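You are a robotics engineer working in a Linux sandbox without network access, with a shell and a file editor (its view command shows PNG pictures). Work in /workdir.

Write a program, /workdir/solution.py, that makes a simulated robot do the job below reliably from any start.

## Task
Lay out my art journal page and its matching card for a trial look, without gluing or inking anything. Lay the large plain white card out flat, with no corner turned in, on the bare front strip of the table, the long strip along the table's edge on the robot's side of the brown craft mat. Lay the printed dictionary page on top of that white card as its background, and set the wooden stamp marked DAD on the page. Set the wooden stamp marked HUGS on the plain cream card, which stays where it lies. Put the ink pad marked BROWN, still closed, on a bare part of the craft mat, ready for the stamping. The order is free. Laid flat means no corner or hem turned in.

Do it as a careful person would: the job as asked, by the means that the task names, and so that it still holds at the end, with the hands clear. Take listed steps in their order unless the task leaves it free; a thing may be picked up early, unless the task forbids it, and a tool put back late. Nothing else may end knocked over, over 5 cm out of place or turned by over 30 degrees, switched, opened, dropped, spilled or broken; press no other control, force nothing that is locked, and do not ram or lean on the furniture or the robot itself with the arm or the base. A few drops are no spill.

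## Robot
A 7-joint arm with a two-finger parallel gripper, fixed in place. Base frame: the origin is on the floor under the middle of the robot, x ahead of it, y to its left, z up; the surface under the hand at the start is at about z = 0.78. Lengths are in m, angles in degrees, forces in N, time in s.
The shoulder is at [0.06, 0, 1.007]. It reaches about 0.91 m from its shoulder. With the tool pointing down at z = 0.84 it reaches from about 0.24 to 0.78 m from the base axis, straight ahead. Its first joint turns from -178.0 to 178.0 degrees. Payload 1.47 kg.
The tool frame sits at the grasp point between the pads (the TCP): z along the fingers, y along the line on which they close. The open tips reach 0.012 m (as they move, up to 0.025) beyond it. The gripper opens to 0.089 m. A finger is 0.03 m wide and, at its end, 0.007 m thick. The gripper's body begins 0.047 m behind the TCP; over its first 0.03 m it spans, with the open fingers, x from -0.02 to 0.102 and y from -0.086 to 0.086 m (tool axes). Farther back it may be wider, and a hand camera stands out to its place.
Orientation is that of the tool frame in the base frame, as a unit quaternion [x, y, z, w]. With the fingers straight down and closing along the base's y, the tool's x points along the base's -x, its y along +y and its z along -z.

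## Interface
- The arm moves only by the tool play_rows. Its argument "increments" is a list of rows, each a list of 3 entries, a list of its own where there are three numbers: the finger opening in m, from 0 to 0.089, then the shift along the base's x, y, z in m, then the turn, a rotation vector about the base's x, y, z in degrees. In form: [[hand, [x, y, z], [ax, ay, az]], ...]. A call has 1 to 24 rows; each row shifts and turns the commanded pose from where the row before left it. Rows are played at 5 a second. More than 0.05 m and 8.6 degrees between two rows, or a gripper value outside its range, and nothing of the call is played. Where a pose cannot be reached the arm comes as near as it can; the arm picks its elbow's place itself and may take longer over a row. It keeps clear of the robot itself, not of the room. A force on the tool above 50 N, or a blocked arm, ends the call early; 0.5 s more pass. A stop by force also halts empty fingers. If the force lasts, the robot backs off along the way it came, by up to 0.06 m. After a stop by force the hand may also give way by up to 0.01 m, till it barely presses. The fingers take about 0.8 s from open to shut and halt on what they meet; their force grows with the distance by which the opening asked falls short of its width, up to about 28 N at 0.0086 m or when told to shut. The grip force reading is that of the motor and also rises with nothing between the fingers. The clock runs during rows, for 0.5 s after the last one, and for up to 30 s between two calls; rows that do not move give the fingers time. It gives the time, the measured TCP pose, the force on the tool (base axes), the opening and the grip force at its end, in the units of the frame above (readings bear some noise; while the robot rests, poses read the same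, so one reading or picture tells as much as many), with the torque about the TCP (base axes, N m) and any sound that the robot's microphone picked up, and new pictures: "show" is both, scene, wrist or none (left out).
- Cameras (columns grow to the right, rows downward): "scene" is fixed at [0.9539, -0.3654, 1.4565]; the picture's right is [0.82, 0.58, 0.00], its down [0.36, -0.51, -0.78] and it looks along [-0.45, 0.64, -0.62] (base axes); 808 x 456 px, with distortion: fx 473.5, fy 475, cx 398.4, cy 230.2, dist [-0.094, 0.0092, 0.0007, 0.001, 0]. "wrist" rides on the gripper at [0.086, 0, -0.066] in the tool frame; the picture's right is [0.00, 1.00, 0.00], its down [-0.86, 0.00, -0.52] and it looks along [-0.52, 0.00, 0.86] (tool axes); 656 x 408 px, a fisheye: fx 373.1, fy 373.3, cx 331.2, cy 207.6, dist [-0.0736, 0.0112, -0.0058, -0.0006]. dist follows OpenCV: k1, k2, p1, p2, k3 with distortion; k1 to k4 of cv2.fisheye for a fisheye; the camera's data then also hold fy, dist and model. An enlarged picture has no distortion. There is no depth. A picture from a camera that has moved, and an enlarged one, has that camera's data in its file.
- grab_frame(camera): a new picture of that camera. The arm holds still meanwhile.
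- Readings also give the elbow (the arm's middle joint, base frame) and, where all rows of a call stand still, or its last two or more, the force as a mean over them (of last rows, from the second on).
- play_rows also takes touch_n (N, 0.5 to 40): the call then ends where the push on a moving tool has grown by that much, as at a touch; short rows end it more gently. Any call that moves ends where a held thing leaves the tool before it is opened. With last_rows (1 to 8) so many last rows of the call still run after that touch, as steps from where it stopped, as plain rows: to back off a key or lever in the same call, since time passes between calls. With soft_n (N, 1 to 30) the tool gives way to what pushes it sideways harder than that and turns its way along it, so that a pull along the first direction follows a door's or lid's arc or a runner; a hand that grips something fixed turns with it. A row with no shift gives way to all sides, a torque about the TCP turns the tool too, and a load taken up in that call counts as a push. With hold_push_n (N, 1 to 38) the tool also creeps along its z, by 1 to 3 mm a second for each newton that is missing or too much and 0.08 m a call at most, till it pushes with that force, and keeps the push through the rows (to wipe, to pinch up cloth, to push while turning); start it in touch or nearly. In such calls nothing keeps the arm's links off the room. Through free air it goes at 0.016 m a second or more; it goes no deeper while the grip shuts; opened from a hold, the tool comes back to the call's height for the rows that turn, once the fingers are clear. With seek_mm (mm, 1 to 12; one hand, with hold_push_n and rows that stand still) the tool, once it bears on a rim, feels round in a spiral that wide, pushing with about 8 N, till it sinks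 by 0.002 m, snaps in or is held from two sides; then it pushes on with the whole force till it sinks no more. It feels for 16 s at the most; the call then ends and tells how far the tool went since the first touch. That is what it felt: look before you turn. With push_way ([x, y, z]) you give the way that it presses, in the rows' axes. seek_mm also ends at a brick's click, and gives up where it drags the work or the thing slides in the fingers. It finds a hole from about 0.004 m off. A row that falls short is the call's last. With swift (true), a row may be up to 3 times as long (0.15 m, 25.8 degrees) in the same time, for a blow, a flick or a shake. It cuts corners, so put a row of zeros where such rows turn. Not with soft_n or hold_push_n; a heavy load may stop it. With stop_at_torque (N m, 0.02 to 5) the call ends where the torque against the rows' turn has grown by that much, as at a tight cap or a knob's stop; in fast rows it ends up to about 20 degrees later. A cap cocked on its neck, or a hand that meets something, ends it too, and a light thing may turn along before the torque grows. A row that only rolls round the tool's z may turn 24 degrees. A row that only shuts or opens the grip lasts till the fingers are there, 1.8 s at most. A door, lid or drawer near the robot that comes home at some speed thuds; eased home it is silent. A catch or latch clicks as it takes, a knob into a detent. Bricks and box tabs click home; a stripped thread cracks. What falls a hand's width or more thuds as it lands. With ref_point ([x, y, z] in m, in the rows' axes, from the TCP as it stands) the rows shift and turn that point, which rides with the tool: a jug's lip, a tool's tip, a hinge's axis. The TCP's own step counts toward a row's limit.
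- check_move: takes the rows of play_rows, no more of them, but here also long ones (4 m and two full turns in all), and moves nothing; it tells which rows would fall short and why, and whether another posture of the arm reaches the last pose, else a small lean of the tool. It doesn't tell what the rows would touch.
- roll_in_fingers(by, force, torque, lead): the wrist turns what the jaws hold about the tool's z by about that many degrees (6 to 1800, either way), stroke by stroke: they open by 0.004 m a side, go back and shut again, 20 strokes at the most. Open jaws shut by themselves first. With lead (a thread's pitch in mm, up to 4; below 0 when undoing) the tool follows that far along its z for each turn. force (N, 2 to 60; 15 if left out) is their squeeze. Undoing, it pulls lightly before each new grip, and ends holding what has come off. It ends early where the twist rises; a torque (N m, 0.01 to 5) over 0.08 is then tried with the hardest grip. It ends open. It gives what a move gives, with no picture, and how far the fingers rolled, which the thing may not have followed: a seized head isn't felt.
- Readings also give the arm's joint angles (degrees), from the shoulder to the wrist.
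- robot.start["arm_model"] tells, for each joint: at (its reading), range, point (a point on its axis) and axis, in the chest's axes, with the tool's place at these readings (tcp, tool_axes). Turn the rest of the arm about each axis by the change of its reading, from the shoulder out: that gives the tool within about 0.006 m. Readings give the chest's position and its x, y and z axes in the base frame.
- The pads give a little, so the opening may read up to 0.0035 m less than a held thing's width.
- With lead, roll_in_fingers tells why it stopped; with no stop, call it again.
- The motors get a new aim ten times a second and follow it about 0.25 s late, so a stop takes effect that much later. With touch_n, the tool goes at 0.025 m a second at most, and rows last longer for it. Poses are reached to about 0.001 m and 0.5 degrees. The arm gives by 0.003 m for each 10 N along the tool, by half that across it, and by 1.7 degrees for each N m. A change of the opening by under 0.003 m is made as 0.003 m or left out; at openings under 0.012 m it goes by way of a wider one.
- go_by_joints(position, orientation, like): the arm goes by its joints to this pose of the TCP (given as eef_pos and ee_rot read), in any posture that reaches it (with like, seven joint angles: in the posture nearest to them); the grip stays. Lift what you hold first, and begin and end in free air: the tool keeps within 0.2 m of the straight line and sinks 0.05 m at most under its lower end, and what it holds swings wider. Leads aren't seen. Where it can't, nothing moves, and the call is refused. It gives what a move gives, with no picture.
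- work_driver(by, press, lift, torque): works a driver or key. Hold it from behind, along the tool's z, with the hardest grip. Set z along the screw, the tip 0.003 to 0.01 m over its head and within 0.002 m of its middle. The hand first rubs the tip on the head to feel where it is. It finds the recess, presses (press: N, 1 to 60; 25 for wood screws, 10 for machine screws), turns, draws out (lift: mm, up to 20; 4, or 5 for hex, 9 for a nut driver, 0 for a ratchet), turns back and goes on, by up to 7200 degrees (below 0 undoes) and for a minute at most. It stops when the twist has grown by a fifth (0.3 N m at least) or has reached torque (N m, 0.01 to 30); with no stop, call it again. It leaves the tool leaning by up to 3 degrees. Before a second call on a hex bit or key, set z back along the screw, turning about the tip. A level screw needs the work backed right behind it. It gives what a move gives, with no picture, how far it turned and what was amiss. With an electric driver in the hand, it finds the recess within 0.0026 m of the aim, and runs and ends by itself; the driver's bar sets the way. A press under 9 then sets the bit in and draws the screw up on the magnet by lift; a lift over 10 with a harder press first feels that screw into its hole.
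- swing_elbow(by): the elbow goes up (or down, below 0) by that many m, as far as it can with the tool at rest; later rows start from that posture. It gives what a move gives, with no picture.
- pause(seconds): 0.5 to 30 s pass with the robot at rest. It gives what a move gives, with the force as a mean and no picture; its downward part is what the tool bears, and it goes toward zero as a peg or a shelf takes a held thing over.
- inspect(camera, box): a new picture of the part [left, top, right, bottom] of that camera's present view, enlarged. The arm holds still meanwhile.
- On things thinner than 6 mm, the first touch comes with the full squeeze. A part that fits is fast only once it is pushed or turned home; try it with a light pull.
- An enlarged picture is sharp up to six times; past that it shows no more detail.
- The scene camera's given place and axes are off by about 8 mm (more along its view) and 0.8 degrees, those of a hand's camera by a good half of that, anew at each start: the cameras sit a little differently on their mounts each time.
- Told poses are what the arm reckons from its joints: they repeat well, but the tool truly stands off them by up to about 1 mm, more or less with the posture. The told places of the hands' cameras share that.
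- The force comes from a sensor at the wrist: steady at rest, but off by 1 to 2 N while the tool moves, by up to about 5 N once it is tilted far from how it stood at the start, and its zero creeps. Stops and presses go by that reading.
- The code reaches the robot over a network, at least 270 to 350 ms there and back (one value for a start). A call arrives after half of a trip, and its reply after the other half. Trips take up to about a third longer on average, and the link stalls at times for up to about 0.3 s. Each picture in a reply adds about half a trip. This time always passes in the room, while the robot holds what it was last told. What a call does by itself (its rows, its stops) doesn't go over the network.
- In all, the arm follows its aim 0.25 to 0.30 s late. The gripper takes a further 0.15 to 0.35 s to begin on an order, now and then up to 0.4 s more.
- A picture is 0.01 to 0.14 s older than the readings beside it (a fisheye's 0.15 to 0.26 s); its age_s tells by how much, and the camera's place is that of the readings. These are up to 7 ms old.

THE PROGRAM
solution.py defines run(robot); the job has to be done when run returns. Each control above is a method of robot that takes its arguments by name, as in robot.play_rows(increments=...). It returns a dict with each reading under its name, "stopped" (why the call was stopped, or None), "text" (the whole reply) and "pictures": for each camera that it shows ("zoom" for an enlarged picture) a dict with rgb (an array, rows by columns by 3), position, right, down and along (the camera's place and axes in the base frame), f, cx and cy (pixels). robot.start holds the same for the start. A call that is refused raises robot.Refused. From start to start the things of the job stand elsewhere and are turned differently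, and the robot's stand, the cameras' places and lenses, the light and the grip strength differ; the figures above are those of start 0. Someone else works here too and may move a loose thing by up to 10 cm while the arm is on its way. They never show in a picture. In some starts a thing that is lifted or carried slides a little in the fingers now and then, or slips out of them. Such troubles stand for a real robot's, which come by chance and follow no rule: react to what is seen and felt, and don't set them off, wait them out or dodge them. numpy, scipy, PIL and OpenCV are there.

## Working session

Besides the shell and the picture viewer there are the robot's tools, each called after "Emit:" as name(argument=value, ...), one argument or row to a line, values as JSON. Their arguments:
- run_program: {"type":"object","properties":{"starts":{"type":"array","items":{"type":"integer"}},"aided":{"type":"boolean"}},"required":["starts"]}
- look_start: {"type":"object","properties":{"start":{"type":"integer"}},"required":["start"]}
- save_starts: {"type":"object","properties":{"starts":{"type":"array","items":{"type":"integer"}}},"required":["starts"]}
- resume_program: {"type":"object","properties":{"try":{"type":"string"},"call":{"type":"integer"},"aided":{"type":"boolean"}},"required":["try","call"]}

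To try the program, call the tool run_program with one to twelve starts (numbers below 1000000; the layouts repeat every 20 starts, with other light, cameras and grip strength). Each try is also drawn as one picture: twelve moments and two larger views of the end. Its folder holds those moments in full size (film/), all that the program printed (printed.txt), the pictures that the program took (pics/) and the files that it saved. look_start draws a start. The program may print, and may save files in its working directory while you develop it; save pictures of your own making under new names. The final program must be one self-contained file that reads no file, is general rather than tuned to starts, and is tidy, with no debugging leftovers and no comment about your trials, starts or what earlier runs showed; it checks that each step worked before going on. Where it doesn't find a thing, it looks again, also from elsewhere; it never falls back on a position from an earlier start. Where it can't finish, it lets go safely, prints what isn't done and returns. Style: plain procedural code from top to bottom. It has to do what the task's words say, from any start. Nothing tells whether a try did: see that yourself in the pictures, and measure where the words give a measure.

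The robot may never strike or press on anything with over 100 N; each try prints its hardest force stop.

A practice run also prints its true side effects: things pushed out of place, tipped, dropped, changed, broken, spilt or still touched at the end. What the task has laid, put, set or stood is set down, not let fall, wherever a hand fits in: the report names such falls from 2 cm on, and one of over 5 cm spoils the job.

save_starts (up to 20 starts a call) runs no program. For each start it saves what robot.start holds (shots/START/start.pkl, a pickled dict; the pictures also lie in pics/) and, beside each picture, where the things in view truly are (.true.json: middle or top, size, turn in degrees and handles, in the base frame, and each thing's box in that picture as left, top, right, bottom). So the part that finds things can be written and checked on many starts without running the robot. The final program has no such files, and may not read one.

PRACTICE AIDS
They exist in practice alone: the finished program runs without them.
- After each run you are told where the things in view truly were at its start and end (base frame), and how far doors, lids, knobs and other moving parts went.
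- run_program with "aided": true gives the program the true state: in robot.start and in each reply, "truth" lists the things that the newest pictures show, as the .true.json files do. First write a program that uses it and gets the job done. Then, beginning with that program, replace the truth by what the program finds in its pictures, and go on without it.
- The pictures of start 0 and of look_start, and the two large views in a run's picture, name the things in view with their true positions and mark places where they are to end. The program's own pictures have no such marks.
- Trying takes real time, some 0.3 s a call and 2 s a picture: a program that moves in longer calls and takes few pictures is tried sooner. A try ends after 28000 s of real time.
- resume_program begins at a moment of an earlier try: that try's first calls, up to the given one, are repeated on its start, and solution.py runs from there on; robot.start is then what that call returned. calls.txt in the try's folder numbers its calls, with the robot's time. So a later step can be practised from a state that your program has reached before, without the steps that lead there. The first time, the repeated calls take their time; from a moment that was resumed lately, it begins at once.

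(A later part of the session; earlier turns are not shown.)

Emit:
run_program(
  starts=[102,104,107,109,110,111,113,114,115,117,118,119],
)

```text
start 102: the program ran to its end; ended at 346 s after 181 calls; force stops 0; side effects: none; picture: runs/010_start102/film.png
truly, at the start (base frame, m): white journal card middle [0.51, 0.523, 0.781], its own corners [[0.388, 0.506, 0.781], [0.482, 0.403, 0.781], [0.632, 0.54, 0.781], [0.537, 0.643, 0.781]], 100% lying open; table front strip top [0.325, 0.255, 0.78], turned -45.0 degrees; dictionary page middle [0.604, 0.467, 0.781], its own corners [[0.482, 0.433, 0.781], [0.606, 0.339, 0.783], [0.726, 0.501, 0.783], [0.604, 0.593, 0.781]], 100% lying open; rubber stamp middle [0.32, 0.359, 0.793], turned -160.0 degrees; rubber stamp middle [0.778, 0.099, 0.793], turned 175.0 degrees; cream card panel middle [0.659, 0.432, 0.781], its own corners [[0.581, 0.372, 0.781], [0.687, 0.338, 0.781], [0.736, 0.493, 0.781], [0.63, 0.526, 0.781]], 100% lying open; ink pad middle [0.611, 0.031, 0.788], turned -10.0 degrees; craft mat top [0.544, 0.516, 0.78], turned -45.0 degrees; brown ink pad lid middle [0.611, 0.031, 0.798], turned to -0.0 degrees (shut 0.0, open 105.0)
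truly, at the end (base frame, m): white journal card middle [0.334, 0.269, 0.78], its own corners [[0.31, 0.39, 0.78], [0.213, 0.29, 0.781], [0.359, 0.148, 0.78], [0.456, 0.249, 0.78]], 100% lying open; table front strip top [0.325, 0.255, 0.78], turned -45.0 degrees; dictionary page middle [0.331, 0.264, 0.781], its own corners [[0.313, 0.389, 0.781], [0.204, 0.278, 0.783], [0.349, 0.139, 0.783], [0.456, 0.248, 0.781]], 100% lying open; rubber stamp middle [0.333, 0.265, 0.793], turned -165.0 degrees; rubber stamp middle [0.659, 0.43, 0.794], turned -159.0 degrees; cream card panel middle [0.657, 0.433, 0.781], its own corners [[0.581, 0.371, 0.781], [0.688, 0.34, 0.781], [0.733, 0.496, 0.781], [0.626, 0.527, 0.781]], 100% lying open; ink pad middle [0.491, 0.475, 0.789], turned 33.0 degrees; craft mat top [0.544, 0.516, 0.78], turned -45.0 degrees; brown ink pad lid middle [0.491, 0.475, 0.798], turned to -0.0 degrees (shut 0.0, open 105.0); marker middle [0.695, 0.313, 0.787], turned -28.0 degrees; burnisher middle [0.291, 0.653, 0.783], turned 42.0 degrees; marker cap middle [0.723, 0.366, 0.787], turned -28.0 degrees; glue stick cap middle [0.431, 0.792, 0.863], turned -45.0 degrees; glue stick middle [0.431, 0.792, 0.823], turned -45.0 degrees
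truly, parts that move: brown ink pad lid turns from 0 (shut) to 105 (open) degrees: -0 at the start, -0 to 19.8 on the way, -0 at the end; screw handle turns from 0 (shut) to 360 (open) degrees: 0 at the start, 0 to 0 on the way, 0 at the end; press platen slides from 0 (shut) to 41 (open) mm: 0 at the start, 0 to 0 on the way, 0 at the end; press crank turns from 0 (shut) to 360 (open) degrees: -0 at the start, -0 to -0 on the way, -0 at the end; blue ink pad lid turns from 0 (shut) to 105 (open) degrees: -0 at the start, -0 to -0 on the way, -0 at the end; embossing folder turns from 0 (shut) to 97 (open) degrees: -0 at the start, -0 to -0 on the way, -0 at the end; press carriage slides from 0 (shut) to 265 (open) mm: -0 at the start, -0 to -0 on the way, -0 at the end
The trial layout is done.

start 104: the program ran to its end; ended at 303 s after 159 calls; force stops 0; side effects: none; picture: runs/010_start104/film.png
truly, at the start (base frame, m): white journal card middle [0.404, 0.558, 0.781], its own corners [[0.282, 0.541, 0.781], [0.376, 0.438, 0.781], [0.526, 0.576, 0.781], [0.431, 0.679, 0.781]], 100% lying open; table front strip top [0.219, 0.29, 0.78], turned -45.0 degrees; dictionary page middle [0.498, 0.502, 0.781], its own corners [[0.376, 0.469, 0.781], [0.5, 0.375, 0.783], [0.62, 0.536, 0.783], [0.498, 0.629, 0.781]], 100% lying open; rubber stamp middle [0.116, 0.488, 0.793], turned -27.0 degrees; rubber stamp middle [0.567, 0.207, 0.793], turned -45.0 degrees; cream card panel middle [0.552, 0.468, 0.781], its own corners [[0.475, 0.407, 0.781], [0.581, 0.374, 0.781], [0.63, 0.528, 0.781], [0.524, 0.562, 0.781]], 100% lying open; ink pad middle [0.361, 0.124, 0.788], turned 171.0 degrees; craft mat top [0.438, 0.552, 0.78], turned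 -45.0 degrees; burnisher middle [0.185, 0.688, 0.783], turned 42.0 degrees
truly, at the end (base frame, m): white journal card middle [0.224, 0.307, 0.78], its own corners [[0.201, 0.428, 0.78], [0.102, 0.329, 0.781], [0.247, 0.186, 0.78], [0.345, 0.285, 0.78]], 100% lying open; table front strip top [0.219, 0.29, 0.78], turned -45.0 degrees; dictionary page middle [0.215, 0.299, 0.781], its own corners [[0.198, 0.425, 0.781], [0.089, 0.314, 0.783], [0.233, 0.174, 0.783], [0.341, 0.283, 0.781]], 100% lying open; rubber stamp middle [0.213, 0.298, 0.793], turned -42.0 degrees; rubber stamp middle [0.554, 0.468, 0.794], turned -16.0 degrees; cream card panel middle [0.553, 0.468, 0.781], its own corners [[0.475, 0.407, 0.781], [0.581, 0.374, 0.781], [0.63, 0.528, 0.781], [0.524, 0.562, 0.781]], 100% lying open; ink pad middle [0.381, 0.511, 0.789], turned -153.0 degrees; craft mat top [0.438, 0.552, 0.78], turned -45.0 degrees; brown ink pad lid middle [0.381, 0.511, 0.798], turned to -0.0 degrees (shut 0.0, open 105.0); marker middle [0.589, 0.348, 0.787], turned -28.0 degrees; marker cap middle [0.617, 0.401, 0.787], turned -28.0 degrees; burnisher middle [0.185, 0.688, 0.783], turned 42.0 degrees; glue stick cap middle [0.325, 0.827, 0.863], turned -45.0 degrees; glue stick middle [0.325, 0.827, 0.823], turned -45.0 degrees
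truly, parts that move: brown ink pad lid turns from 0 (shut) to 105 (open) degrees: -0 at the start, -0 to 0.1 on the way, -0 at the end; screw handle turns from 0 (shut) to 360 (open) degrees: 0 at the start, 0 to 0 on the way, 0 at the end; press crank turns from 0 (shut) to 360 (open) degrees: -0 at the start, -0 to -0 on the way, -0 at the end; blue ink pad lid turns from 0 (shut) to 105 (open) degrees: -0 at the start, -0 to -0 on the way, -0 at the end; press platen slides from 0 (shut) to 41 (open) mm: 0 at the start, 0 to 0 on the way, 0 at the end; embossing folder turns from 0 (shut) to 97 (open) degrees: -0 at the start, -0 to -0 on the way, -0 at the end; press carriage slides from 0 (shut) to 265 (open) mm: -0 at the start, -0 to -0 on the way, -0 at the end
The trial layout is done.

start 107: the program ran to its end; ended at 360 s after 196 calls; force stops 0; side effects: none; picture: runs/010_start107/film.png
truly, at the start (base frame, m): white journal card middle [0.681, 0.109, 0.781], its own corners [[0.582, 0.183, 0.781], [0.576, 0.044, 0.781], [0.779, 0.035, 0.781], [0.785, 0.174, 0.781]], 100% lying open; table front strip top [0.36, 0.05, 0.78], turned -90.0 degrees; dictionary page middle [0.707, 0.002, 0.781], its own corners [[0.597, 0.065, 0.781], [0.618, -0.089, 0.783], [0.817, -0.06, 0.783], [0.797, 0.092, 0.781]], 100% lying open; rubber stamp middle [0.281, 0.453, 0.793], turned 84.0 degrees; rubber stamp middle [0.614, -0.378, 0.793], turned -172.0 degrees; cream card panel middle [0.721, -0.06, 0.781], its own corners [[0.624, -0.048, 0.781], [0.675, -0.147, 0.781], [0.819, -0.072, 0.781], [0.768, 0.026, 0.781]], 100% lying open; ink pad middle [0.382, -0.367, 0.788], turned 95.0 degrees; craft mat top [0.7, 0.08, 0.78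], turned -90.0 degrees; marker middle [0.663, -0.171, 0.787], turned -73.0 degrees
truly, at the end (base frame, m): white journal card middle [0.378, 0.057, 0.78], its own corners [[0.446, 0.16, 0.78], [0.306, 0.158, 0.781], [0.309, -0.045, 0.78], [0.449, -0.043, 0.78]], 100% lying open; table front strip top [0.36, 0.05, 0.78], turned -90.0 degrees; dictionary page middle [0.371, 0.057, 0.781], its own corners [[0.448, 0.158, 0.781], [0.293, 0.157, 0.783], [0.296, -0.044, 0.783], [0.449, -0.043, 0.781]], 100% lying open; rubber stamp middle [0.373, 0.055, 0.793], turned 25.0 degrees; rubber stamp middle [0.72, -0.062, 0.794], turned -141.0 degrees; cream card panel middle [0.722, -0.061, 0.781], its own corners [[0.625, -0.049, 0.781], [0.676, -0.147, 0.781], [0.82, -0.072, 0.781], [0.768, 0.026, 0.781]], 100% lying open; ink pad middle [0.631, 0.089, 0.789], turned 144.0 degrees; craft mat top [0.7, 0.08, 0.78], turned -90.0 degrees; brown ink pad lid middle [0.631, 0.089, 0.798], turned to -0.0 degrees (shut 0.0, open 105.0); marker middle [0.663, -0.171, 0.787], turned -73.0 degrees; marker cap middle [0.72, -0.153, 0.787], turned -73.0 degrees; burnisher middle [0.618, 0.355, 0.783], turned -3.0 degrees; glue stick cap middle [0.815, 0.355, 0.863], turned -90.0 degrees; glue stick middle [0.815, 0.355, 0.823], turned -90.0 degrees
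truly, parts that move: brown ink pad lid turns from 0 (shut) to 105 (open) degrees: -0 at the start, -0 to -0 on the way, -0 at the end; screw handle turns from 0 (shut) to 360 (open) degrees: 0 at the start, 0 to 0 on the way, 0 at the end; press crank turns from 0 (shut) to 360 (open) degrees: -0 at the start, -0 to -0 on the way, -0 at the end; blue ink pad lid turns from 0 (shut) to 105 (open) degrees: -0 at the start, -0 to -0 on the way, -0 at the end; press platen slides from 0 (shut) to 41 (open) mm: 0 at the start, 0 to 0 on the way, 0 at the end; embossing folder turns from 0 (shut) to 97 (open) degrees: -0 at the start, -0 to -0 on the way, -0 at the end; press carriage slides from 0 (shut) to 265 (open) mm: -0 at the start, -0 to -0 on the way, -0 at the end
The trial layout is done.

start 109: the program ran to its end; ended at 354 s after 196 calls; force stops 0; side effects: none; picture: runs/010_start109/film.png
truly, at the start (base frame, m): white journal card middle [0.475, 0.559, 0.781], its own corners [[0.353, 0.541, 0.781], [0.447, 0.438, 0.781], [0.597, 0.576, 0.781], [0.502, 0.679, 0.781]], 100% lying open; table front strip top [0.29, 0.29, 0.78], turned -45.0 degrees; dictionary page middle [0.569, 0.502, 0.781], its own corners [[0.447, 0.469, 0.781], [0.571, 0.375, 0.783], [0.691, 0.536, 0.783], [0.569, 0.629, 0.781]], 100% lying open; rubber stamp middle [0.213, 0.456, 0.793], turned 135.0 degrees; rubber stamp middle [0.694, 0.196, 0.793], turned 133.0 degrees; cream card panel middle [0.623, 0.468, 0.781], its own corners [[0.546, 0.407, 0.781], [0.652, 0.374, 0.781], [0.701, 0.528, 0.781], [0.595, 0.562, 0.781]], 100% lying open; ink pad middle [0.456, 0.069, 0.788], turned 30.0 degrees; craft mat top [0.509, 0.552, 0.78], turned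 -45.0 degrees; burnisher middle [0.256, 0.688, 0.783], turned 42.0 degrees
truly, at the end (base frame, m): white journal card middle [0.296, 0.304, 0.78], its own corners [[0.273, 0.426, 0.78], [0.175, 0.326, 0.781], [0.319, 0.183, 0.78], [0.417, 0.283, 0.78]], 100% lying open; table front strip top [0.29, 0.29, 0.78], turned -45.0 degrees; dictionary page middle [0.288, 0.296, 0.781], its own corners [[0.271, 0.422, 0.781], [0.162, 0.312, 0.783], [0.306, 0.171, 0.783], [0.414, 0.28, 0.781]], 100% lying open; rubber stamp middle [0.291, 0.301, 0.793], turned 113.0 degrees; rubber stamp middle [0.624, 0.469, 0.794], turned -155.0 degrees; cream card panel middle [0.624, 0.467, 0.781], its own corners [[0.546, 0.406, 0.781], [0.652, 0.372, 0.781], [0.701, 0.527, 0.781], [0.596, 0.561, 0.781]], 100% lying open; ink pad middle [0.453, 0.512, 0.789], turned 67.0 degrees; craft mat top [0.509, 0.552, 0.78], turned -45.0 degrees; brown ink pad lid middle [0.453, 0.512, 0.798], turned to -0.0 degrees (shut 0.0, open 105.0); marker middle [0.66, 0.348, 0.787], turned -28.0 degrees; burnisher middle [0.256, 0.688, 0.783], turned 42.0 degrees; marker cap middle [0.688, 0.401, 0.787], turned -28.0 degrees; glue stick cap middle [0.396, 0.827, 0.863], turned -45.0 degrees; glue stick middle [0.396, 0.827, 0.823], turned -45.0 degrees
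truly, parts that move: brown ink pad lid turns from 0 (shut) to 105 (open) degrees: -0 at the start, -0 to -0 on the way, -0 at the end; press platen slides from 0 (shut) to 41 (open) mm: 0 at the start, 0 to 0 on the way, 0 at the end; screw handle turns from 0 (shut) to 360 (open) degrees: 0 at the start, 0 to 0 on the way, 0 at the end; press crank turns from 0 (shut) to 360 (open) degrees: -0 at the start, -0 to -0 on the way, -0 at the end; blue ink pad lid turns from 0 (shut) to 105 (open) degrees: -0 at the start, -0 to -0 on the way, -0 at the end; embossing folder turns from 0 (shut) to 97 (open) degrees: -0 at the start, -0 to -0 on the way, -0 at the end; press carriage slides from 0 (shut) to 265 (open) mm: -0 at the start, -0 to -0 on the way, -0 at the end
The trial layout is done.

start 110: the program ran to its end; ended at 340 s after 175 calls; force stops 0; side effects: none; picture: runs/010_start110/film.png
truly, at the start (base frame, m): white journal card middle [0.439, 0.523, 0.781], its own corners [[0.317, 0.506, 0.781], [0.412, 0.403, 0.781], [0.561, 0.54, 0.781], [0.467, 0.643, 0.781]], 100% lying open; table front strip top [0.254, 0.255, 0.78], turned -45.0 degrees; dictionary page middle [0.534, 0.467, 0.781], its own corners [[0.412, 0.433, 0.781], [0.535, 0.339, 0.783], [0.655, 0.501, 0.783], [0.533, 0.593, 0.781]], 100% lying open; rubber stamp middle [0.227, 0.34, 0.793], turned -158.0 degrees; rubber stamp middle [0.559, 0.14, 0.793], turned 49.0 degrees; cream card panel middle [0.588, 0.432, 0.781], its own corners [[0.51, 0.372, 0.781], [0.616, 0.338, 0.781], [0.665, 0.493, 0.781], [0.559, 0.526, 0.781]], 100% lying open; ink pad middle [0.635, 0.021, 0.788], turned -162.0 degrees; craft mat top [0.474, 0.516, 0.78], turned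 -45.0 degrees; burnisher middle [0.221, 0.653, 0.783], turned 42.0 degrees
truly, at the end (base frame, m): white journal card middle [0.259, 0.265, 0.78], its own corners [[0.237, 0.387, 0.78], [0.138, 0.289, 0.781], [0.28, 0.144, 0.78], [0.38, 0.242, 0.78]], 100% lying open; table front strip top [0.254, 0.255, 0.78], turned -45.0 degrees; dictionary page middle [0.253, 0.262, 0.781], its own corners [[0.237, 0.387, 0.781], [0.127, 0.278, 0.783], [0.27, 0.137, 0.783], [0.379, 0.245, 0.781]], 100% lying open; rubber stamp middle [0.257, 0.263, 0.793], turned -171.0 degrees; rubber stamp middle [0.588, 0.433, 0.794], turned 55.0 degrees; cream card panel middle [0.587, 0.431, 0.781], its own corners [[0.51, 0.371, 0.781], [0.615, 0.337, 0.781], [0.665, 0.492, 0.781], [0.559, 0.526, 0.781]], 100% lying open; ink pad middle [0.418, 0.474, 0.789], turned -112.0 degrees; craft mat top [0.474, 0.516, 0.78], turned -45.0 degrees; brown ink pad lid middle [0.418, 0.474, 0.798], turned to -0.0 degrees (shut 0.0, open 105.0)
truly, parts that move: brown ink pad lid turns from 0 (shut) to 105 (open) degrees: -0 at the start, -0 to 0.1 on the way, -0 at the end; screw handle turns from 0 (shut) to 360 (open) degrees: 0 at the start, 0 to 0 on the way, 0 at the end; press crank turns from 0 (shut) to 360 (open) degrees: -0 at the start, -0 to -0 on the way, -0 at the end; blue ink pad lid turns from 0 (shut) to 105 (open) degrees: -0 at the start, -0 to -0 on the way, -0 at the end; embossing folder turns from 0 (shut) to 97 (open) degrees: -0 at the start, -0 to -0 on the way, -0 at the end; press carriage slides from 0 (shut) to 265 (open) mm: -0 at the start, -0 to -0 on the way, -0 at the end; press platen slides from 0 (shut) to 41 (open) mm: 0 at the start, 0 to 0 on the way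, 0 at the end
The trial layout is done.

start 111: the program ran to its end; ended at 317 s after 168 calls; force stops 0; side effects: none; picture: runs/010_start111/film.png
truly, at the start (base frame, m): white journal card middle [0.475, 0.559, 0.781], its own corners [[0.353, 0.541, 0.781], [0.447, 0.438, 0.781], [0.597, 0.576, 0.781], [0.502, 0.679, 0.781]], 100% lying open; table front strip top [0.29, 0.29, 0.78], turned -45.0 degrees; dictionary page middle [0.569, 0.502, 0.781], its own corners [[0.447, 0.469, 0.781], [0.571, 0.375, 0.783], [0.691, 0.536, 0.783], [0.569, 0.629, 0.781]], 100% lying open; rubber stamp middle [0.154, 0.543, 0.793], turned -68.0 degrees; rubber stamp middle [0.686, 0.218, 0.793], turned 86.0 degrees; cream card panel middle [0.623, 0.468, 0.781], its own corners [[0.546, 0.407, 0.781], [0.652, 0.374, 0.781], [0.701, 0.528, 0.781], [0.595, 0.562, 0.781]], 100% lying open; ink pad middle [0.643, -0.081, 0.788], turned 93.0 degrees; craft mat top [0.509, 0.552, 0.78], turned -45.0 degrees
truly, at the end (base frame, m): white journal card middle [0.294, 0.302, 0.78], its own corners [[0.263, 0.421, 0.78], [0.172, 0.315, 0.781], [0.325, 0.183, 0.78], [0.417, 0.288, 0.78]], 100% lying open; table front strip top [0.29, 0.29, 0.78], turned -45.0 degrees; dictionary page middle [0.29, 0.297, 0.781], its own corners [[0.266, 0.421, 0.781], [0.163, 0.305, 0.783], [0.315, 0.173, 0.783], [0.416, 0.288, 0.781]], 100% lying open; rubber stamp middle [0.291, 0.301, 0.793], turned -82.0 degrees; rubber stamp middle [0.624, 0.468, 0.794], turned 54.0 degrees; cream card panel middle [0.624, 0.468, 0.781], its own corners [[0.547, 0.408, 0.781], [0.652, 0.374, 0.781], [0.701, 0.529, 0.781], [0.595, 0.562, 0.781]], 100% lying open; ink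 pad middle [0.454, 0.508, 0.789], turned 157.0 degrees; craft mat top [0.509, 0.552, 0.78], turned -45.0 degrees; brown ink pad lid middle [0.454, 0.508, 0.798], turned to -0.0 degrees (shut 0.0, open 105.0); marker middle [0.66, 0.348, 0.787], turned -28.0 degrees; marker cap middle [0.688, 0.401, 0.787], turned -28.0 degrees; burnisher middle [0.256, 0.688, 0.783], turned 42.0 degrees; glue stick cap middle [0.396, 0.827, 0.863], turned -45.0 degrees; glue stick middle [0.396, 0.827, 0.823], turned -45.0 degrees
truly, parts that move: screw handle turns from 0 (shut) to 360 (open) degrees: 0 at the start, 0 to 0 on the way, 0 at the end; brown ink pad lid turns from 0 (shut) to 105 (open) degrees: -0 at the start, -0 to -0 on the way, -0 at the end; press crank turns from 0 (shut) to 360 (open) degrees: -0 at the start, -0 to -0 on the way, -0 at the end; blue ink pad lid turns from 0 (shut) to 105 (open) degrees: -0 at the start, -0 to -0 on the way, -0 at the end; press platen slides from 0 (shut) to 41 (open) mm: 0 at the start, 0 to 0 on the way, 0 at the end; embossing folder turns from 0 (shut) to 97 (open) degrees: -0 at the start, -0 to -0 on the way, -0 at the end; press carriage slides from 0 (shut) to 265 (open) mm: -0 at the start, -0 to -0 on the way, -0 at the end
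The trial layout is done.

start 113: the program ran to its end; ended at 355 s after 184 calls; force stops 0; side effects: none; picture: runs/010_start113/film.png
truly, at the start (base frame, m): white journal card middle [0.475, 0.559, 0.781], its own corners [[0.353, 0.541, 0.781], [0.447, 0.438, 0.781], [0.597, 0.576, 0.781], [0.502, 0.679, 0.781]], 100% lying open; table front strip top [0.29, 0.29, 0.78], turned -45.0 degrees; dictionary page middle [0.569, 0.502, 0.781], its own corners [[0.447, 0.469, 0.781], [0.571, 0.375, 0.783], [0.691, 0.536, 0.783], [0.569, 0.629, 0.781]], 100% lying open; rubber stamp middle [0.232, 0.417, 0.793], turned -108.0 degrees; rubber stamp middle [0.699, 0.262, 0.793], turned 121.0 degrees; cream card panel middle [0.623, 0.468, 0.781], its own corners [[0.546, 0.407, 0.781], [0.652, 0.374, 0.781], [0.701, 0.528, 0.781], [0.595, 0.562, 0.781]], 100% lying open; ink pad middle [0.579, -0.138, 0.788], turned 135.0 degrees; craft mat top [0.509, 0.552, 0.78], turned -45.0 degrees; marker middle [0.66, 0.348, 0.787], turned -28.0 degrees; marker cap middle [0.688, 0.401, 0.787], turned -28.0 degrees
truly, at the end (base frame, m): white journal card middle [0.297, 0.306, 0.78], its own corners [[0.273, 0.427, 0.78], [0.176, 0.326, 0.781], [0.321, 0.185, 0.78], [0.419, 0.285, 0.78]], 100% lying open; table front strip top [0.29, 0.29, 0.78], turned -45.0 degrees; dictionary page middle [0.289, 0.298, 0.781], its own corners [[0.27, 0.423, 0.781], [0.162, 0.312, 0.783], [0.308, 0.173, 0.783], [0.414, 0.283, 0.781]], 100% lying open; rubber stamp middle [0.293, 0.303, 0.793], turned -128.0 degrees; rubber stamp middle [0.625, 0.469, 0.794], turned -155.0 degrees; cream card panel middle [0.624, 0.468, 0.781], its own corners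 [[0.546, 0.407, 0.781], [0.652, 0.374, 0.781], [0.701, 0.528, 0.781], [0.595, 0.562, 0.781]], 100% lying open; ink pad middle [0.456, 0.51, 0.789], turned -158.0 degrees; craft mat top [0.509, 0.552, 0.78], turned -45.0 degrees; brown ink pad lid middle [0.456, 0.51, 0.798], turned to -0.0 degrees (shut 0.0, open 105.0); marker middle [0.66, 0.348, 0.787], turned -28.0 degrees; marker cap middle [0.688, 0.401, 0.787], turned -28.0 degrees; burnisher middle [0.256, 0.688, 0.783], turned 42.0 degrees; glue stick cap middle [0.396, 0.827, 0.863], turned -45.0 degrees; glue stick middle [0.396, 0.827, 0.823], turned -45.0 degrees
truly, parts that move: screw handle turns from 0 (shut) to 360 (open) degrees: 0 at the start, 0 to 0 on the way, 0 at the end; brown ink pad lid turns from 0 (shut) to 105 (open) degrees: -0 at the start, -0 to 0.1 on the way, -0 at the end; press crank turns from 0 (shut) to 360 (open) degrees: -0 at the start, -0 to -0 on the way, -0 at the end; blue ink pad lid turns from 0 (shut) to 105 (open) degrees: -0 at the start, -0 to -0 on the way, -0 at the end; embossing folder turns from 0 (shut) to 97 (open) degrees: -0 at the start, -0 to -0 on the way, -0 at the end; press carriage slides from 0 (shut) to 265 (open) mm: -0 at the start, -0 to -0 on the way, -0 at the end
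The trial layout is done.

start 114: the program ran to its end; ended at 299 s after 152 calls; force stops 0; side effects: none; picture: runs/010_start114/film.png
truly, at the start (base frame, m): white journal card middle [0.475, 0.488, 0.781], its own corners [[0.353, 0.471, 0.781], [0.447, 0.368, 0.781], [0.597, 0.505, 0.781], [0.502, 0.608, 0.781]], 100% lying open; table front strip top [0.29, 0.219, 0.78], turned -45.0 degrees; dictionary page middle [0.569, 0.431, 0.781], its own corners [[0.447, 0.398, 0.781], [0.571, 0.304, 0.783], [0.691, 0.465, 0.783], [0.569, 0.558, 0.781]], 100% lying open; rubber stamp middle [0.112, 0.456, 0.793], turned 122.0 degrees; rubber stamp middle [0.593, 0.123, 0.793], turned 19.0 degrees; cream card panel middle [0.623, 0.397, 0.781], its own corners [[0.546, 0.336, 0.781], [0.652, 0.303, 0.781], [0.701, 0.457, 0.781], [0.595, 0.491, 0.781]], 100% lying open; ink pad middle [0.645, -0.185, 0.788], turned 98.0 degrees; craft mat top [0.509, 0.481, 0.78], turned -45.0 degrees; marker middle [0.66, 0.277, 0.787], turned -28.0 degrees; brown ink pad lid middle [0.645, -0.185, 0.798], turned to -0.0 degrees (shut 0.0, open 105.0)
truly, at the end (base frame, m): white journal card middle [0.299, 0.235, 0.78], its own corners [[0.275, 0.356, 0.78], [0.177, 0.256, 0.781], [0.322, 0.114, 0.78], [0.42, 0.213, 0.78]], 100% lying open; table front strip top [0.29, 0.219, 0.78], turned -45.0 degrees; dictionary page middle [0.291, 0.226, 0.781], its own corners [[0.274, 0.352, 0.781], [0.164, 0.241, 0.783], [0.308, 0.101, 0.783], [0.416, 0.21, 0.781]], 100% lying open; rubber stamp middle [0.286, 0.226, 0.793], turned 90.0 degrees; rubber stamp middle [0.623, 0.397, 0.794], turned 35.0 degrees; cream card panel middle [0.623, 0.397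, 0.781], its own corners [[0.545, 0.337, 0.781], [0.651, 0.303, 0.781], [0.7, 0.457, 0.781], [0.595, 0.491, 0.781]], 100% lying open; ink pad middle [0.452, 0.438, 0.789], turned 168.0 degrees; craft mat top [0.509, 0.481, 0.78], turned -45.0 degrees; brown ink pad lid middle [0.452, 0.438, 0.798], turned to -0.0 degrees (shut 0.0, open 105.0); marker middle [0.66, 0.277, 0.787], turned -28.0 degrees; burnisher middle [0.256, 0.617, 0.783], turned 42.0 degrees; marker cap middle [0.688, 0.33, 0.787], turned -28.0 degrees; glue stick cap middle [0.396, 0.757, 0.863], turned -45.0 degrees; glue stick middle [0.396, 0.757, 0.823], turned -45.0 degrees
truly, parts that move: brown ink pad lid turns from 0 (shut) to 105 (open) degrees: -0 at the start, -0 to -0 on the way, -0 at the end; screw handle turns from 0 (shut) to 360 (open) degrees: 0 at the start, 0 to 0 on the way, 0 at the end; press crank turns from 0 (shut) to 360 (open) degrees: -0 at the start, -0 to -0 on the way, -0 at the end; blue ink pad lid turns from 0 (shut) to 105 (open) degrees: -0 at the start, -0 to -0 on the way, -0 at the end; press platen slides from 0 (shut) to 41 (open) mm: 0 at the start, 0 to 0 on the way, 0 at the end; embossing folder turns from 0 (shut) to 97 (open) degrees: -0 at the start, -0 to -0 on the way, -0 at the end; press carriage slides from 0 (shut) to 265 (open) mm: -0 at the start, -0 to -0 on the way, -0 at the end
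The trial layout is done.

start 115: the program ran to its end; ended at 365 s after 192 calls; force stops 0; side effects: none; picture: runs/010_start115/film.png
truly, at the start (base frame, m): white journal card middle [0.475, 0.488, 0.781], its own corners [[0.353, 0.471, 0.781], [0.447, 0.368, 0.781], [0.597, 0.505, 0.781], [0.502, 0.608, 0.781]], 100% lying open; table front strip top [0.29, 0.219, 0.78], turned -45.0 degrees; dictionary page middle [0.569, 0.431, 0.781], its own corners [[0.447, 0.398, 0.781], [0.571, 0.304, 0.783], [0.691, 0.465, 0.783], [0.569, 0.558, 0.781]], 100% lying open; rubber stamp middle [0.159, 0.339, 0.793], turned -64.0 degrees; rubber stamp middle [0.735, 0.007, 0.793], turned 3.0 degrees; cream card panel middle [0.623, 0.397, 0.781], its own corners [[0.546, 0.336, 0.781], [0.652, 0.303, 0.781], [0.701, 0.457, 0.781], [0.595, 0.491, 0.781]], 100% lying open; ink pad middle [0.535, 0.045, 0.788], turned 164.0 degrees; craft mat top [0.509, 0.481, 0.78], turned -45.0 degrees; brown ink pad lid middle [0.535, 0.045, 0.798], turned to -0.0 degrees (shut 0.0, open 105.0); marker middle [0.66, 0.277, 0.787], turned -28.0 degrees; marker cap middle [0.688, 0.33, 0.787], turned -28.0 degrees
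truly, at the end (base frame, m): white journal card middle [0.297, 0.232, 0.78], its own corners [[0.275, 0.353, 0.78], [0.176, 0.254, 0.781], [0.32, 0.11, 0.78], [0.419, 0.209, 0.78]], 100% lying open; table front strip top [0.29, 0.219, 0.78], turned -45.0 degrees; dictionary page middle [0.292, 0.227, 0.781], its own corners [[0.275, 0.353, 0.781], [0.166, 0.242, 0.783], [0.31, 0.102, 0.783], [0.418, 0.211, 0.781]], 100% lying open; rubber stamp middle [0.293, 0.23, 0.793], turned -91.0 degrees; rubber stamp middle [0.624, 0.397, 0.794], turned 35.0 degrees; cream card panel middle [0.623, 0.397, 0.781], its own corners [[0.546, 0.336, 0.781], [0.651, 0.303, 0.781], [0.7, 0.457, 0.781], [0.594, 0.491, 0.781]], 100% lying open; ink pad middle [0.454, 0.437, 0.789], turned -147.0 degrees; craft mat top [0.509, 0.481, 0.78], turned -45.0 degrees; brown ink pad lid middle [0.454, 0.437, 0.798], turned to -0.0 degrees (shut 0.0, open 105.0); marker middle [0.66, 0.277, 0.787], turned -28.0 degrees; burnisher middle [0.256, 0.617, 0.783], turned 42.0 degrees; marker cap middle [0.688, 0.33, 0.787], turned -28.0 degrees; glue stick cap middle [0.396, 0.757, 0.863], turned -45.0 degrees; glue stick middle [0.396, 0.757, 0.823], turned -45.0 degrees
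truly, parts that move: brown ink pad lid turns from 0 (shut) to 105 (open) degrees: -0 at the start, -0 to 0.1 on the way, -0 at the end; screw handle turns from 0 (shut) to 360 (open) degrees: 0 at the start, 0 to 0 on the way, 0 at the end; press crank turns from 0 (shut) to 360 (open) degrees: -0 at the start, -0 to -0 on the way, -0 at the end; blue ink pad lid turns from 0 (shut) to 105 (open) degrees: -0 at the start, -0 to -0 on the way, -0 at the end; embossing folder turns from 0 (shut) to 97 (open) degrees: -0 at the start, -0 to -0 on the way, -0 at the end; press carriage slides from 0 (shut) to 265 (open) mm: -0 at the start, -0 to -0 on the way, -0 at the end; press platen slides from 0 (shut) to 41 (open) mm: 0 at the start, 0 to 0 on the way, 0 at the end
The trial layout is done.

start 117: the program ran to its end; ended at 289 s after 151 calls; force stops 0; side effects: none; picture: runs/010_start117/film.png
truly, at the start (base frame, m): white journal card middle [0.475, 0.559, 0.781], its own corners [[0.353, 0.541, 0.781], [0.447, 0.438, 0.781], [0.597, 0.576, 0.781], [0.502, 0.679, 0.781]], 100% lying open; table front strip top [0.29, 0.29, 0.78], turned -45.0 degrees; dictionary page middle [0.569, 0.502, 0.781], its own corners [[0.447, 0.469, 0.781], [0.571, 0.375, 0.783], [0.691, 0.536, 0.783], [0.569, 0.629, 0.781]], 100% lying open; rubber stamp middle [0.0, 0.525, 0.793], turned 28.0 degrees; rubber stamp middle [0.751, 0.034, 0.793], turned -97.0 degrees; cream card panel middle [0.623, 0.468, 0.781], its own corners [[0.546, 0.407, 0.781], [0.652, 0.374, 0.781], [0.701, 0.528, 0.781], [0.595, 0.562, 0.781]], 100% lying open; ink pad middle [0.581, -0.102, 0.788], turned -30.0 degrees; craft mat top [0.509, 0.552, 0.78], turned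 -45.0 degrees
truly, at the end (base frame, m): white journal card middle [0.296, 0.304, 0.78], its own corners [[0.272, 0.425, 0.78], [0.174, 0.325, 0.781], [0.32, 0.183, 0.78], [0.417, 0.284, 0.78]], 100% lying open; table front strip top [0.29, 0.29, 0.78], turned -45.0 degrees; dictionary page middle [0.291, 0.3, 0.781], its own corners [[0.272, 0.425, 0.781], [0.164, 0.314, 0.783], [0.31, 0.175, 0.783], [0.417, 0.286, 0.781]], 100% lying open; rubber stamp middle [0.295, 0.301, 0.793], turned -22.0 degrees; rubber stamp middle [0.624, 0.469, 0.794], turned -80.0 degrees; cream card panel middle [0.624, 0.467, 0.781], its own corners [[0.546, 0.407, 0.781], [0.652, 0.373, 0.781], [0.701, 0.528, 0.781], [0.595, 0.562, 0.781]], 100% lying open; ink pad middle [0.456, 0.508, 0.789], turned 37.0 degrees; craft mat top [0.509, 0.552, 0.78], turned -45.0 degrees; brown ink pad lid middle [0.456, 0.508, 0.798], turned to -0.0 degrees (shut 0.0, open 105.0); marker middle [0.66, 0.348, 0.787], turned -28.0 degrees; marker cap middle [0.688, 0.401, 0.787], turned -28.0 degrees; burnisher middle [0.256, 0.688, 0.783], turned 42.0 degrees; glue stick cap middle [0.396, 0.827, 0.863], turned -45.0 degrees; glue stick middle [0.396, 0.827, 0.823], turned -45.0 degrees
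truly, parts that move: screw handle turns from 0 (shut) to 360 (open) degrees: 0 at the start, 0 to 0 on the way, 0 at the end; press platen slides from 0 (shut) to 41 (open) mm: 0 at the start, 0 to 0 on the way, 0 at the end; brown ink pad lid turns from 0 (shut) to 105 (open) degrees: -0 at the start, -0 to -0 on the way, -0 at the end; press crank turns from 0 (shut) to 360 (open) degrees: -0 at the start, -0 to -0 on the way, -0 at the end; blue ink pad lid turns from 0 (shut) to 105 (open) degrees: -0 at the start, -0 to -0 on the way, -0 at the end; embossing folder turns from 0 (shut) to 97 (open) degrees: -0 at the start, -0 to -0 on the way, -0 at the end; press carriage slides from 0 (shut) to 265 (open) mm: -0 at the start, -0 to -0 on the way, -0 at the end
The trial layout is done.

start 118: the program ran to its end; ended at 311 s after 165 calls; force stops 0; side effects: none; picture: runs/010_start118/film.png
truly, at the start (base frame, m): white journal card middle [0.439, 0.523, 0.781], its own corners [[0.317, 0.506, 0.781], [0.412, 0.403, 0.781], [0.561, 0.54, 0.781], [0.467, 0.643, 0.781]], 100% lying open; table front strip top [0.254, 0.255, 0.78], turned -45.0 degrees; dictionary page middle [0.534, 0.467, 0.781], its own corners [[0.412, 0.433, 0.781], [0.535, 0.339, 0.783], [0.655, 0.501, 0.783], [0.533, 0.593, 0.781]], 100% lying open; rubber stamp middle [0.133, 0.513, 0.793], turned -27.0 degrees; rubber stamp middle [0.617, 0.18, 0.793], turned -23.0 degrees; cream card panel middle [0.588, 0.432, 0.781], its own corners [[0.51, 0.372, 0.781], [0.616, 0.338, 0.781], [0.665, 0.493, 0.781], [0.559, 0.526, 0.781]], 100% lying open; ink pad middle [0.595, -0.177, 0.788], turned -151.0 degrees; craft mat top [0.474, 0.516, 0.78],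 turned -45.0 degrees; burnisher middle [0.221, 0.653, 0.783], turned 42.0 degrees
truly, at the end (base frame, m): white journal card middle [0.259, 0.269, 0.78], its own corners [[0.236, 0.39, 0.78], [0.138, 0.291, 0.781], [0.282, 0.148, 0.78], [0.38, 0.247, 0.78]], 100% lying open; table front strip top [0.254, 0.255, 0.78], turned -45.0 degrees; dictionary page middle [0.252, 0.262, 0.781], its own corners [[0.235, 0.387, 0.781], [0.125, 0.278, 0.783], [0.269, 0.137, 0.783], [0.377, 0.245, 0.781]], 100% lying open; rubber stamp middle [0.254, 0.266, 0.793], turned -51.0 degrees; rubber stamp middle [0.589, 0.433, 0.794], turned -20.0 degrees; cream card panel middle [0.588, 0.432, 0.781], its own corners [[0.51, 0.372, 0.781], [0.616, 0.338, 0.781], [0.665, 0.493, 0.781], [0.559, 0.526, 0.781]], 100% lying open; ink pad middle [0.417, 0.476, 0.789], turned -82.0 degrees; craft mat top [0.474, 0.516, 0.78], turned -45.0 degrees; brown ink pad lid middle [0.417, 0.476, 0.798], turned to -0.0 degrees (shut 0.0, open 105.0); marker middle [0.625, 0.313, 0.787], turned -28.0 degrees; marker cap middle [0.652, 0.366, 0.787], turned -28.0 degrees; burnisher middle [0.221, 0.653, 0.783], turned 42.0 degrees; glue stick cap middle [0.36, 0.792, 0.863], turned -45.0 degrees; glue stick middle [0.36, 0.792, 0.823], turned -45.0 degrees
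truly, parts that move: screw handle turns from 0 (shut) to 360 (open) degrees: 0 at the start, 0 to 0 on the way, 0 at the end; brown ink pad lid turns from 0 (shut) to 105 (open) degrees: -0 at the start, -0 to -0 on the way, -0 at the end; press crank turns from 0 (shut) to 360 (open) degrees: -0 at the start, -0 to -0 on the way, -0 at the end; blue ink pad lid turns from 0 (shut) to 105 (open) degrees: -0 at the start, -0 to -0 on the way, -0 at the end; press platen slides from 0 (shut) to 41 (open) mm: 0 at the start, 0 to 0 on the way, 0 at the end; embossing folder turns from 0 (shut) to 97 (open) degrees: -0 at the start, -0 to -0 on the way, -0 at the end; press carriage slides from 0 (shut) to 265 (open) mm: -0 at the start, -0 to -0 on the way, -0 at the end; press roller turns from 0 (shut) to 360 (open) degrees: -0 at the start, -0 to -0 on the way, -0 at the end
The trial layout is done.

start 119: the program ran to its end; ended at 298 s after 160 calls; force stops 0; side effects: none; picture: runs/010_start119/film.png
truly, at the start (base frame, m): white journal card middle [0.475, 0.559, 0.781], its own corners [[0.353, 0.541, 0.781], [0.447, 0.438, 0.781], [0.597, 0.576, 0.781], [0.502, 0.679, 0.781]], 100% lying open; table front strip top [0.29, 0.29, 0.78], turned -45.0 degrees; dictionary page middle [0.569, 0.502, 0.781], its own corners [[0.447, 0.469, 0.781], [0.571, 0.375, 0.783], [0.691, 0.536, 0.783], [0.569, 0.629, 0.781]], 100% lying open; rubber stamp middle [0.08, 0.351, 0.793], turned -141.0 degrees; rubber stamp middle [0.665, 0.22, 0.793], turned 44.0 degrees; cream card panel middle [0.623, 0.468, 0.781], its own corners [[0.546, 0.407, 0.781], [0.652, 0.374, 0.781], [0.701, 0.528, 0.781], [0.595, 0.562, 0.781]], 100% lying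 open; ink pad middle [0.528, 0.002, 0.788], turned -141.0 degrees; craft mat top [0.509, 0.552, 0.78], turned -45.0 degrees; brown ink pad lid middle [0.528, 0.002, 0.798], turned to -0.0 degrees (shut 0.0, open 105.0)
truly, at the end (base frame, m): white journal card middle [0.294, 0.301, 0.78], its own corners [[0.259, 0.419, 0.78], [0.171, 0.311, 0.781], [0.329, 0.183, 0.78], [0.416, 0.292, 0.78]], 100% lying open; table front strip top [0.29, 0.29, 0.78], turned -45.0 degrees; dictionary page middle [0.286, 0.292, 0.781], its own corners [[0.256, 0.415, 0.781], [0.159, 0.294, 0.783], [0.317, 0.17, 0.783], [0.413, 0.289, 0.781]], 100% lying open; rubber stamp middle [0.292, 0.296, 0.793], turned -173.0 degrees; rubber stamp middle [0.623, 0.467, 0.794], turned 55.0 degrees; cream card panel middle [0.625, 0.468, 0.781], its own corners [[0.547, 0.408, 0.781], [0.653, 0.374, 0.781], [0.702, 0.528, 0.781], [0.596, 0.562, 0.781]], 100% lying open; ink pad middle [0.453, 0.509, 0.789], turned -83.0 degrees; craft mat top [0.509, 0.552, 0.78], turned -45.0 degrees; brown ink pad lid middle [0.453, 0.509, 0.798], turned to -0.0 degrees (shut 0.0, open 105.0); marker middle [0.66, 0.348, 0.787], turned -28.0 degrees; marker cap middle [0.688, 0.401, 0.787], turned -28.0 degrees; burnisher middle [0.256, 0.688, 0.783], turned 42.0 degrees; glue stick cap middle [0.396, 0.827, 0.863], turned -45.0 degrees; glue stick middle [0.396, 0.827, 0.823], turned -45.0 degrees
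truly, parts that move: brown ink pad lid turns from 0 (shut) to 105 (open) degrees: -0 at the start, -0 to -0 on the way, -0 at the end; press platen slides from 0 (shut) to 41 (open) mm: 0 at the start, 0 to 0 on the way, 0 at the end; screw handle turns from 0 (shut) to 360 (open) degrees: 0 at the start, 0 to 0 on the way, 0 at the end; press crank turns from 0 (shut) to 360 (open) degrees: -0 at the start, -0 to -0 on the way, -0 at the end; blue ink pad lid turns from 0 (shut) to 105 (open) degrees: -0 at the start, -0 to -0 on the way, -0 at the end
The trial layout is done.
```

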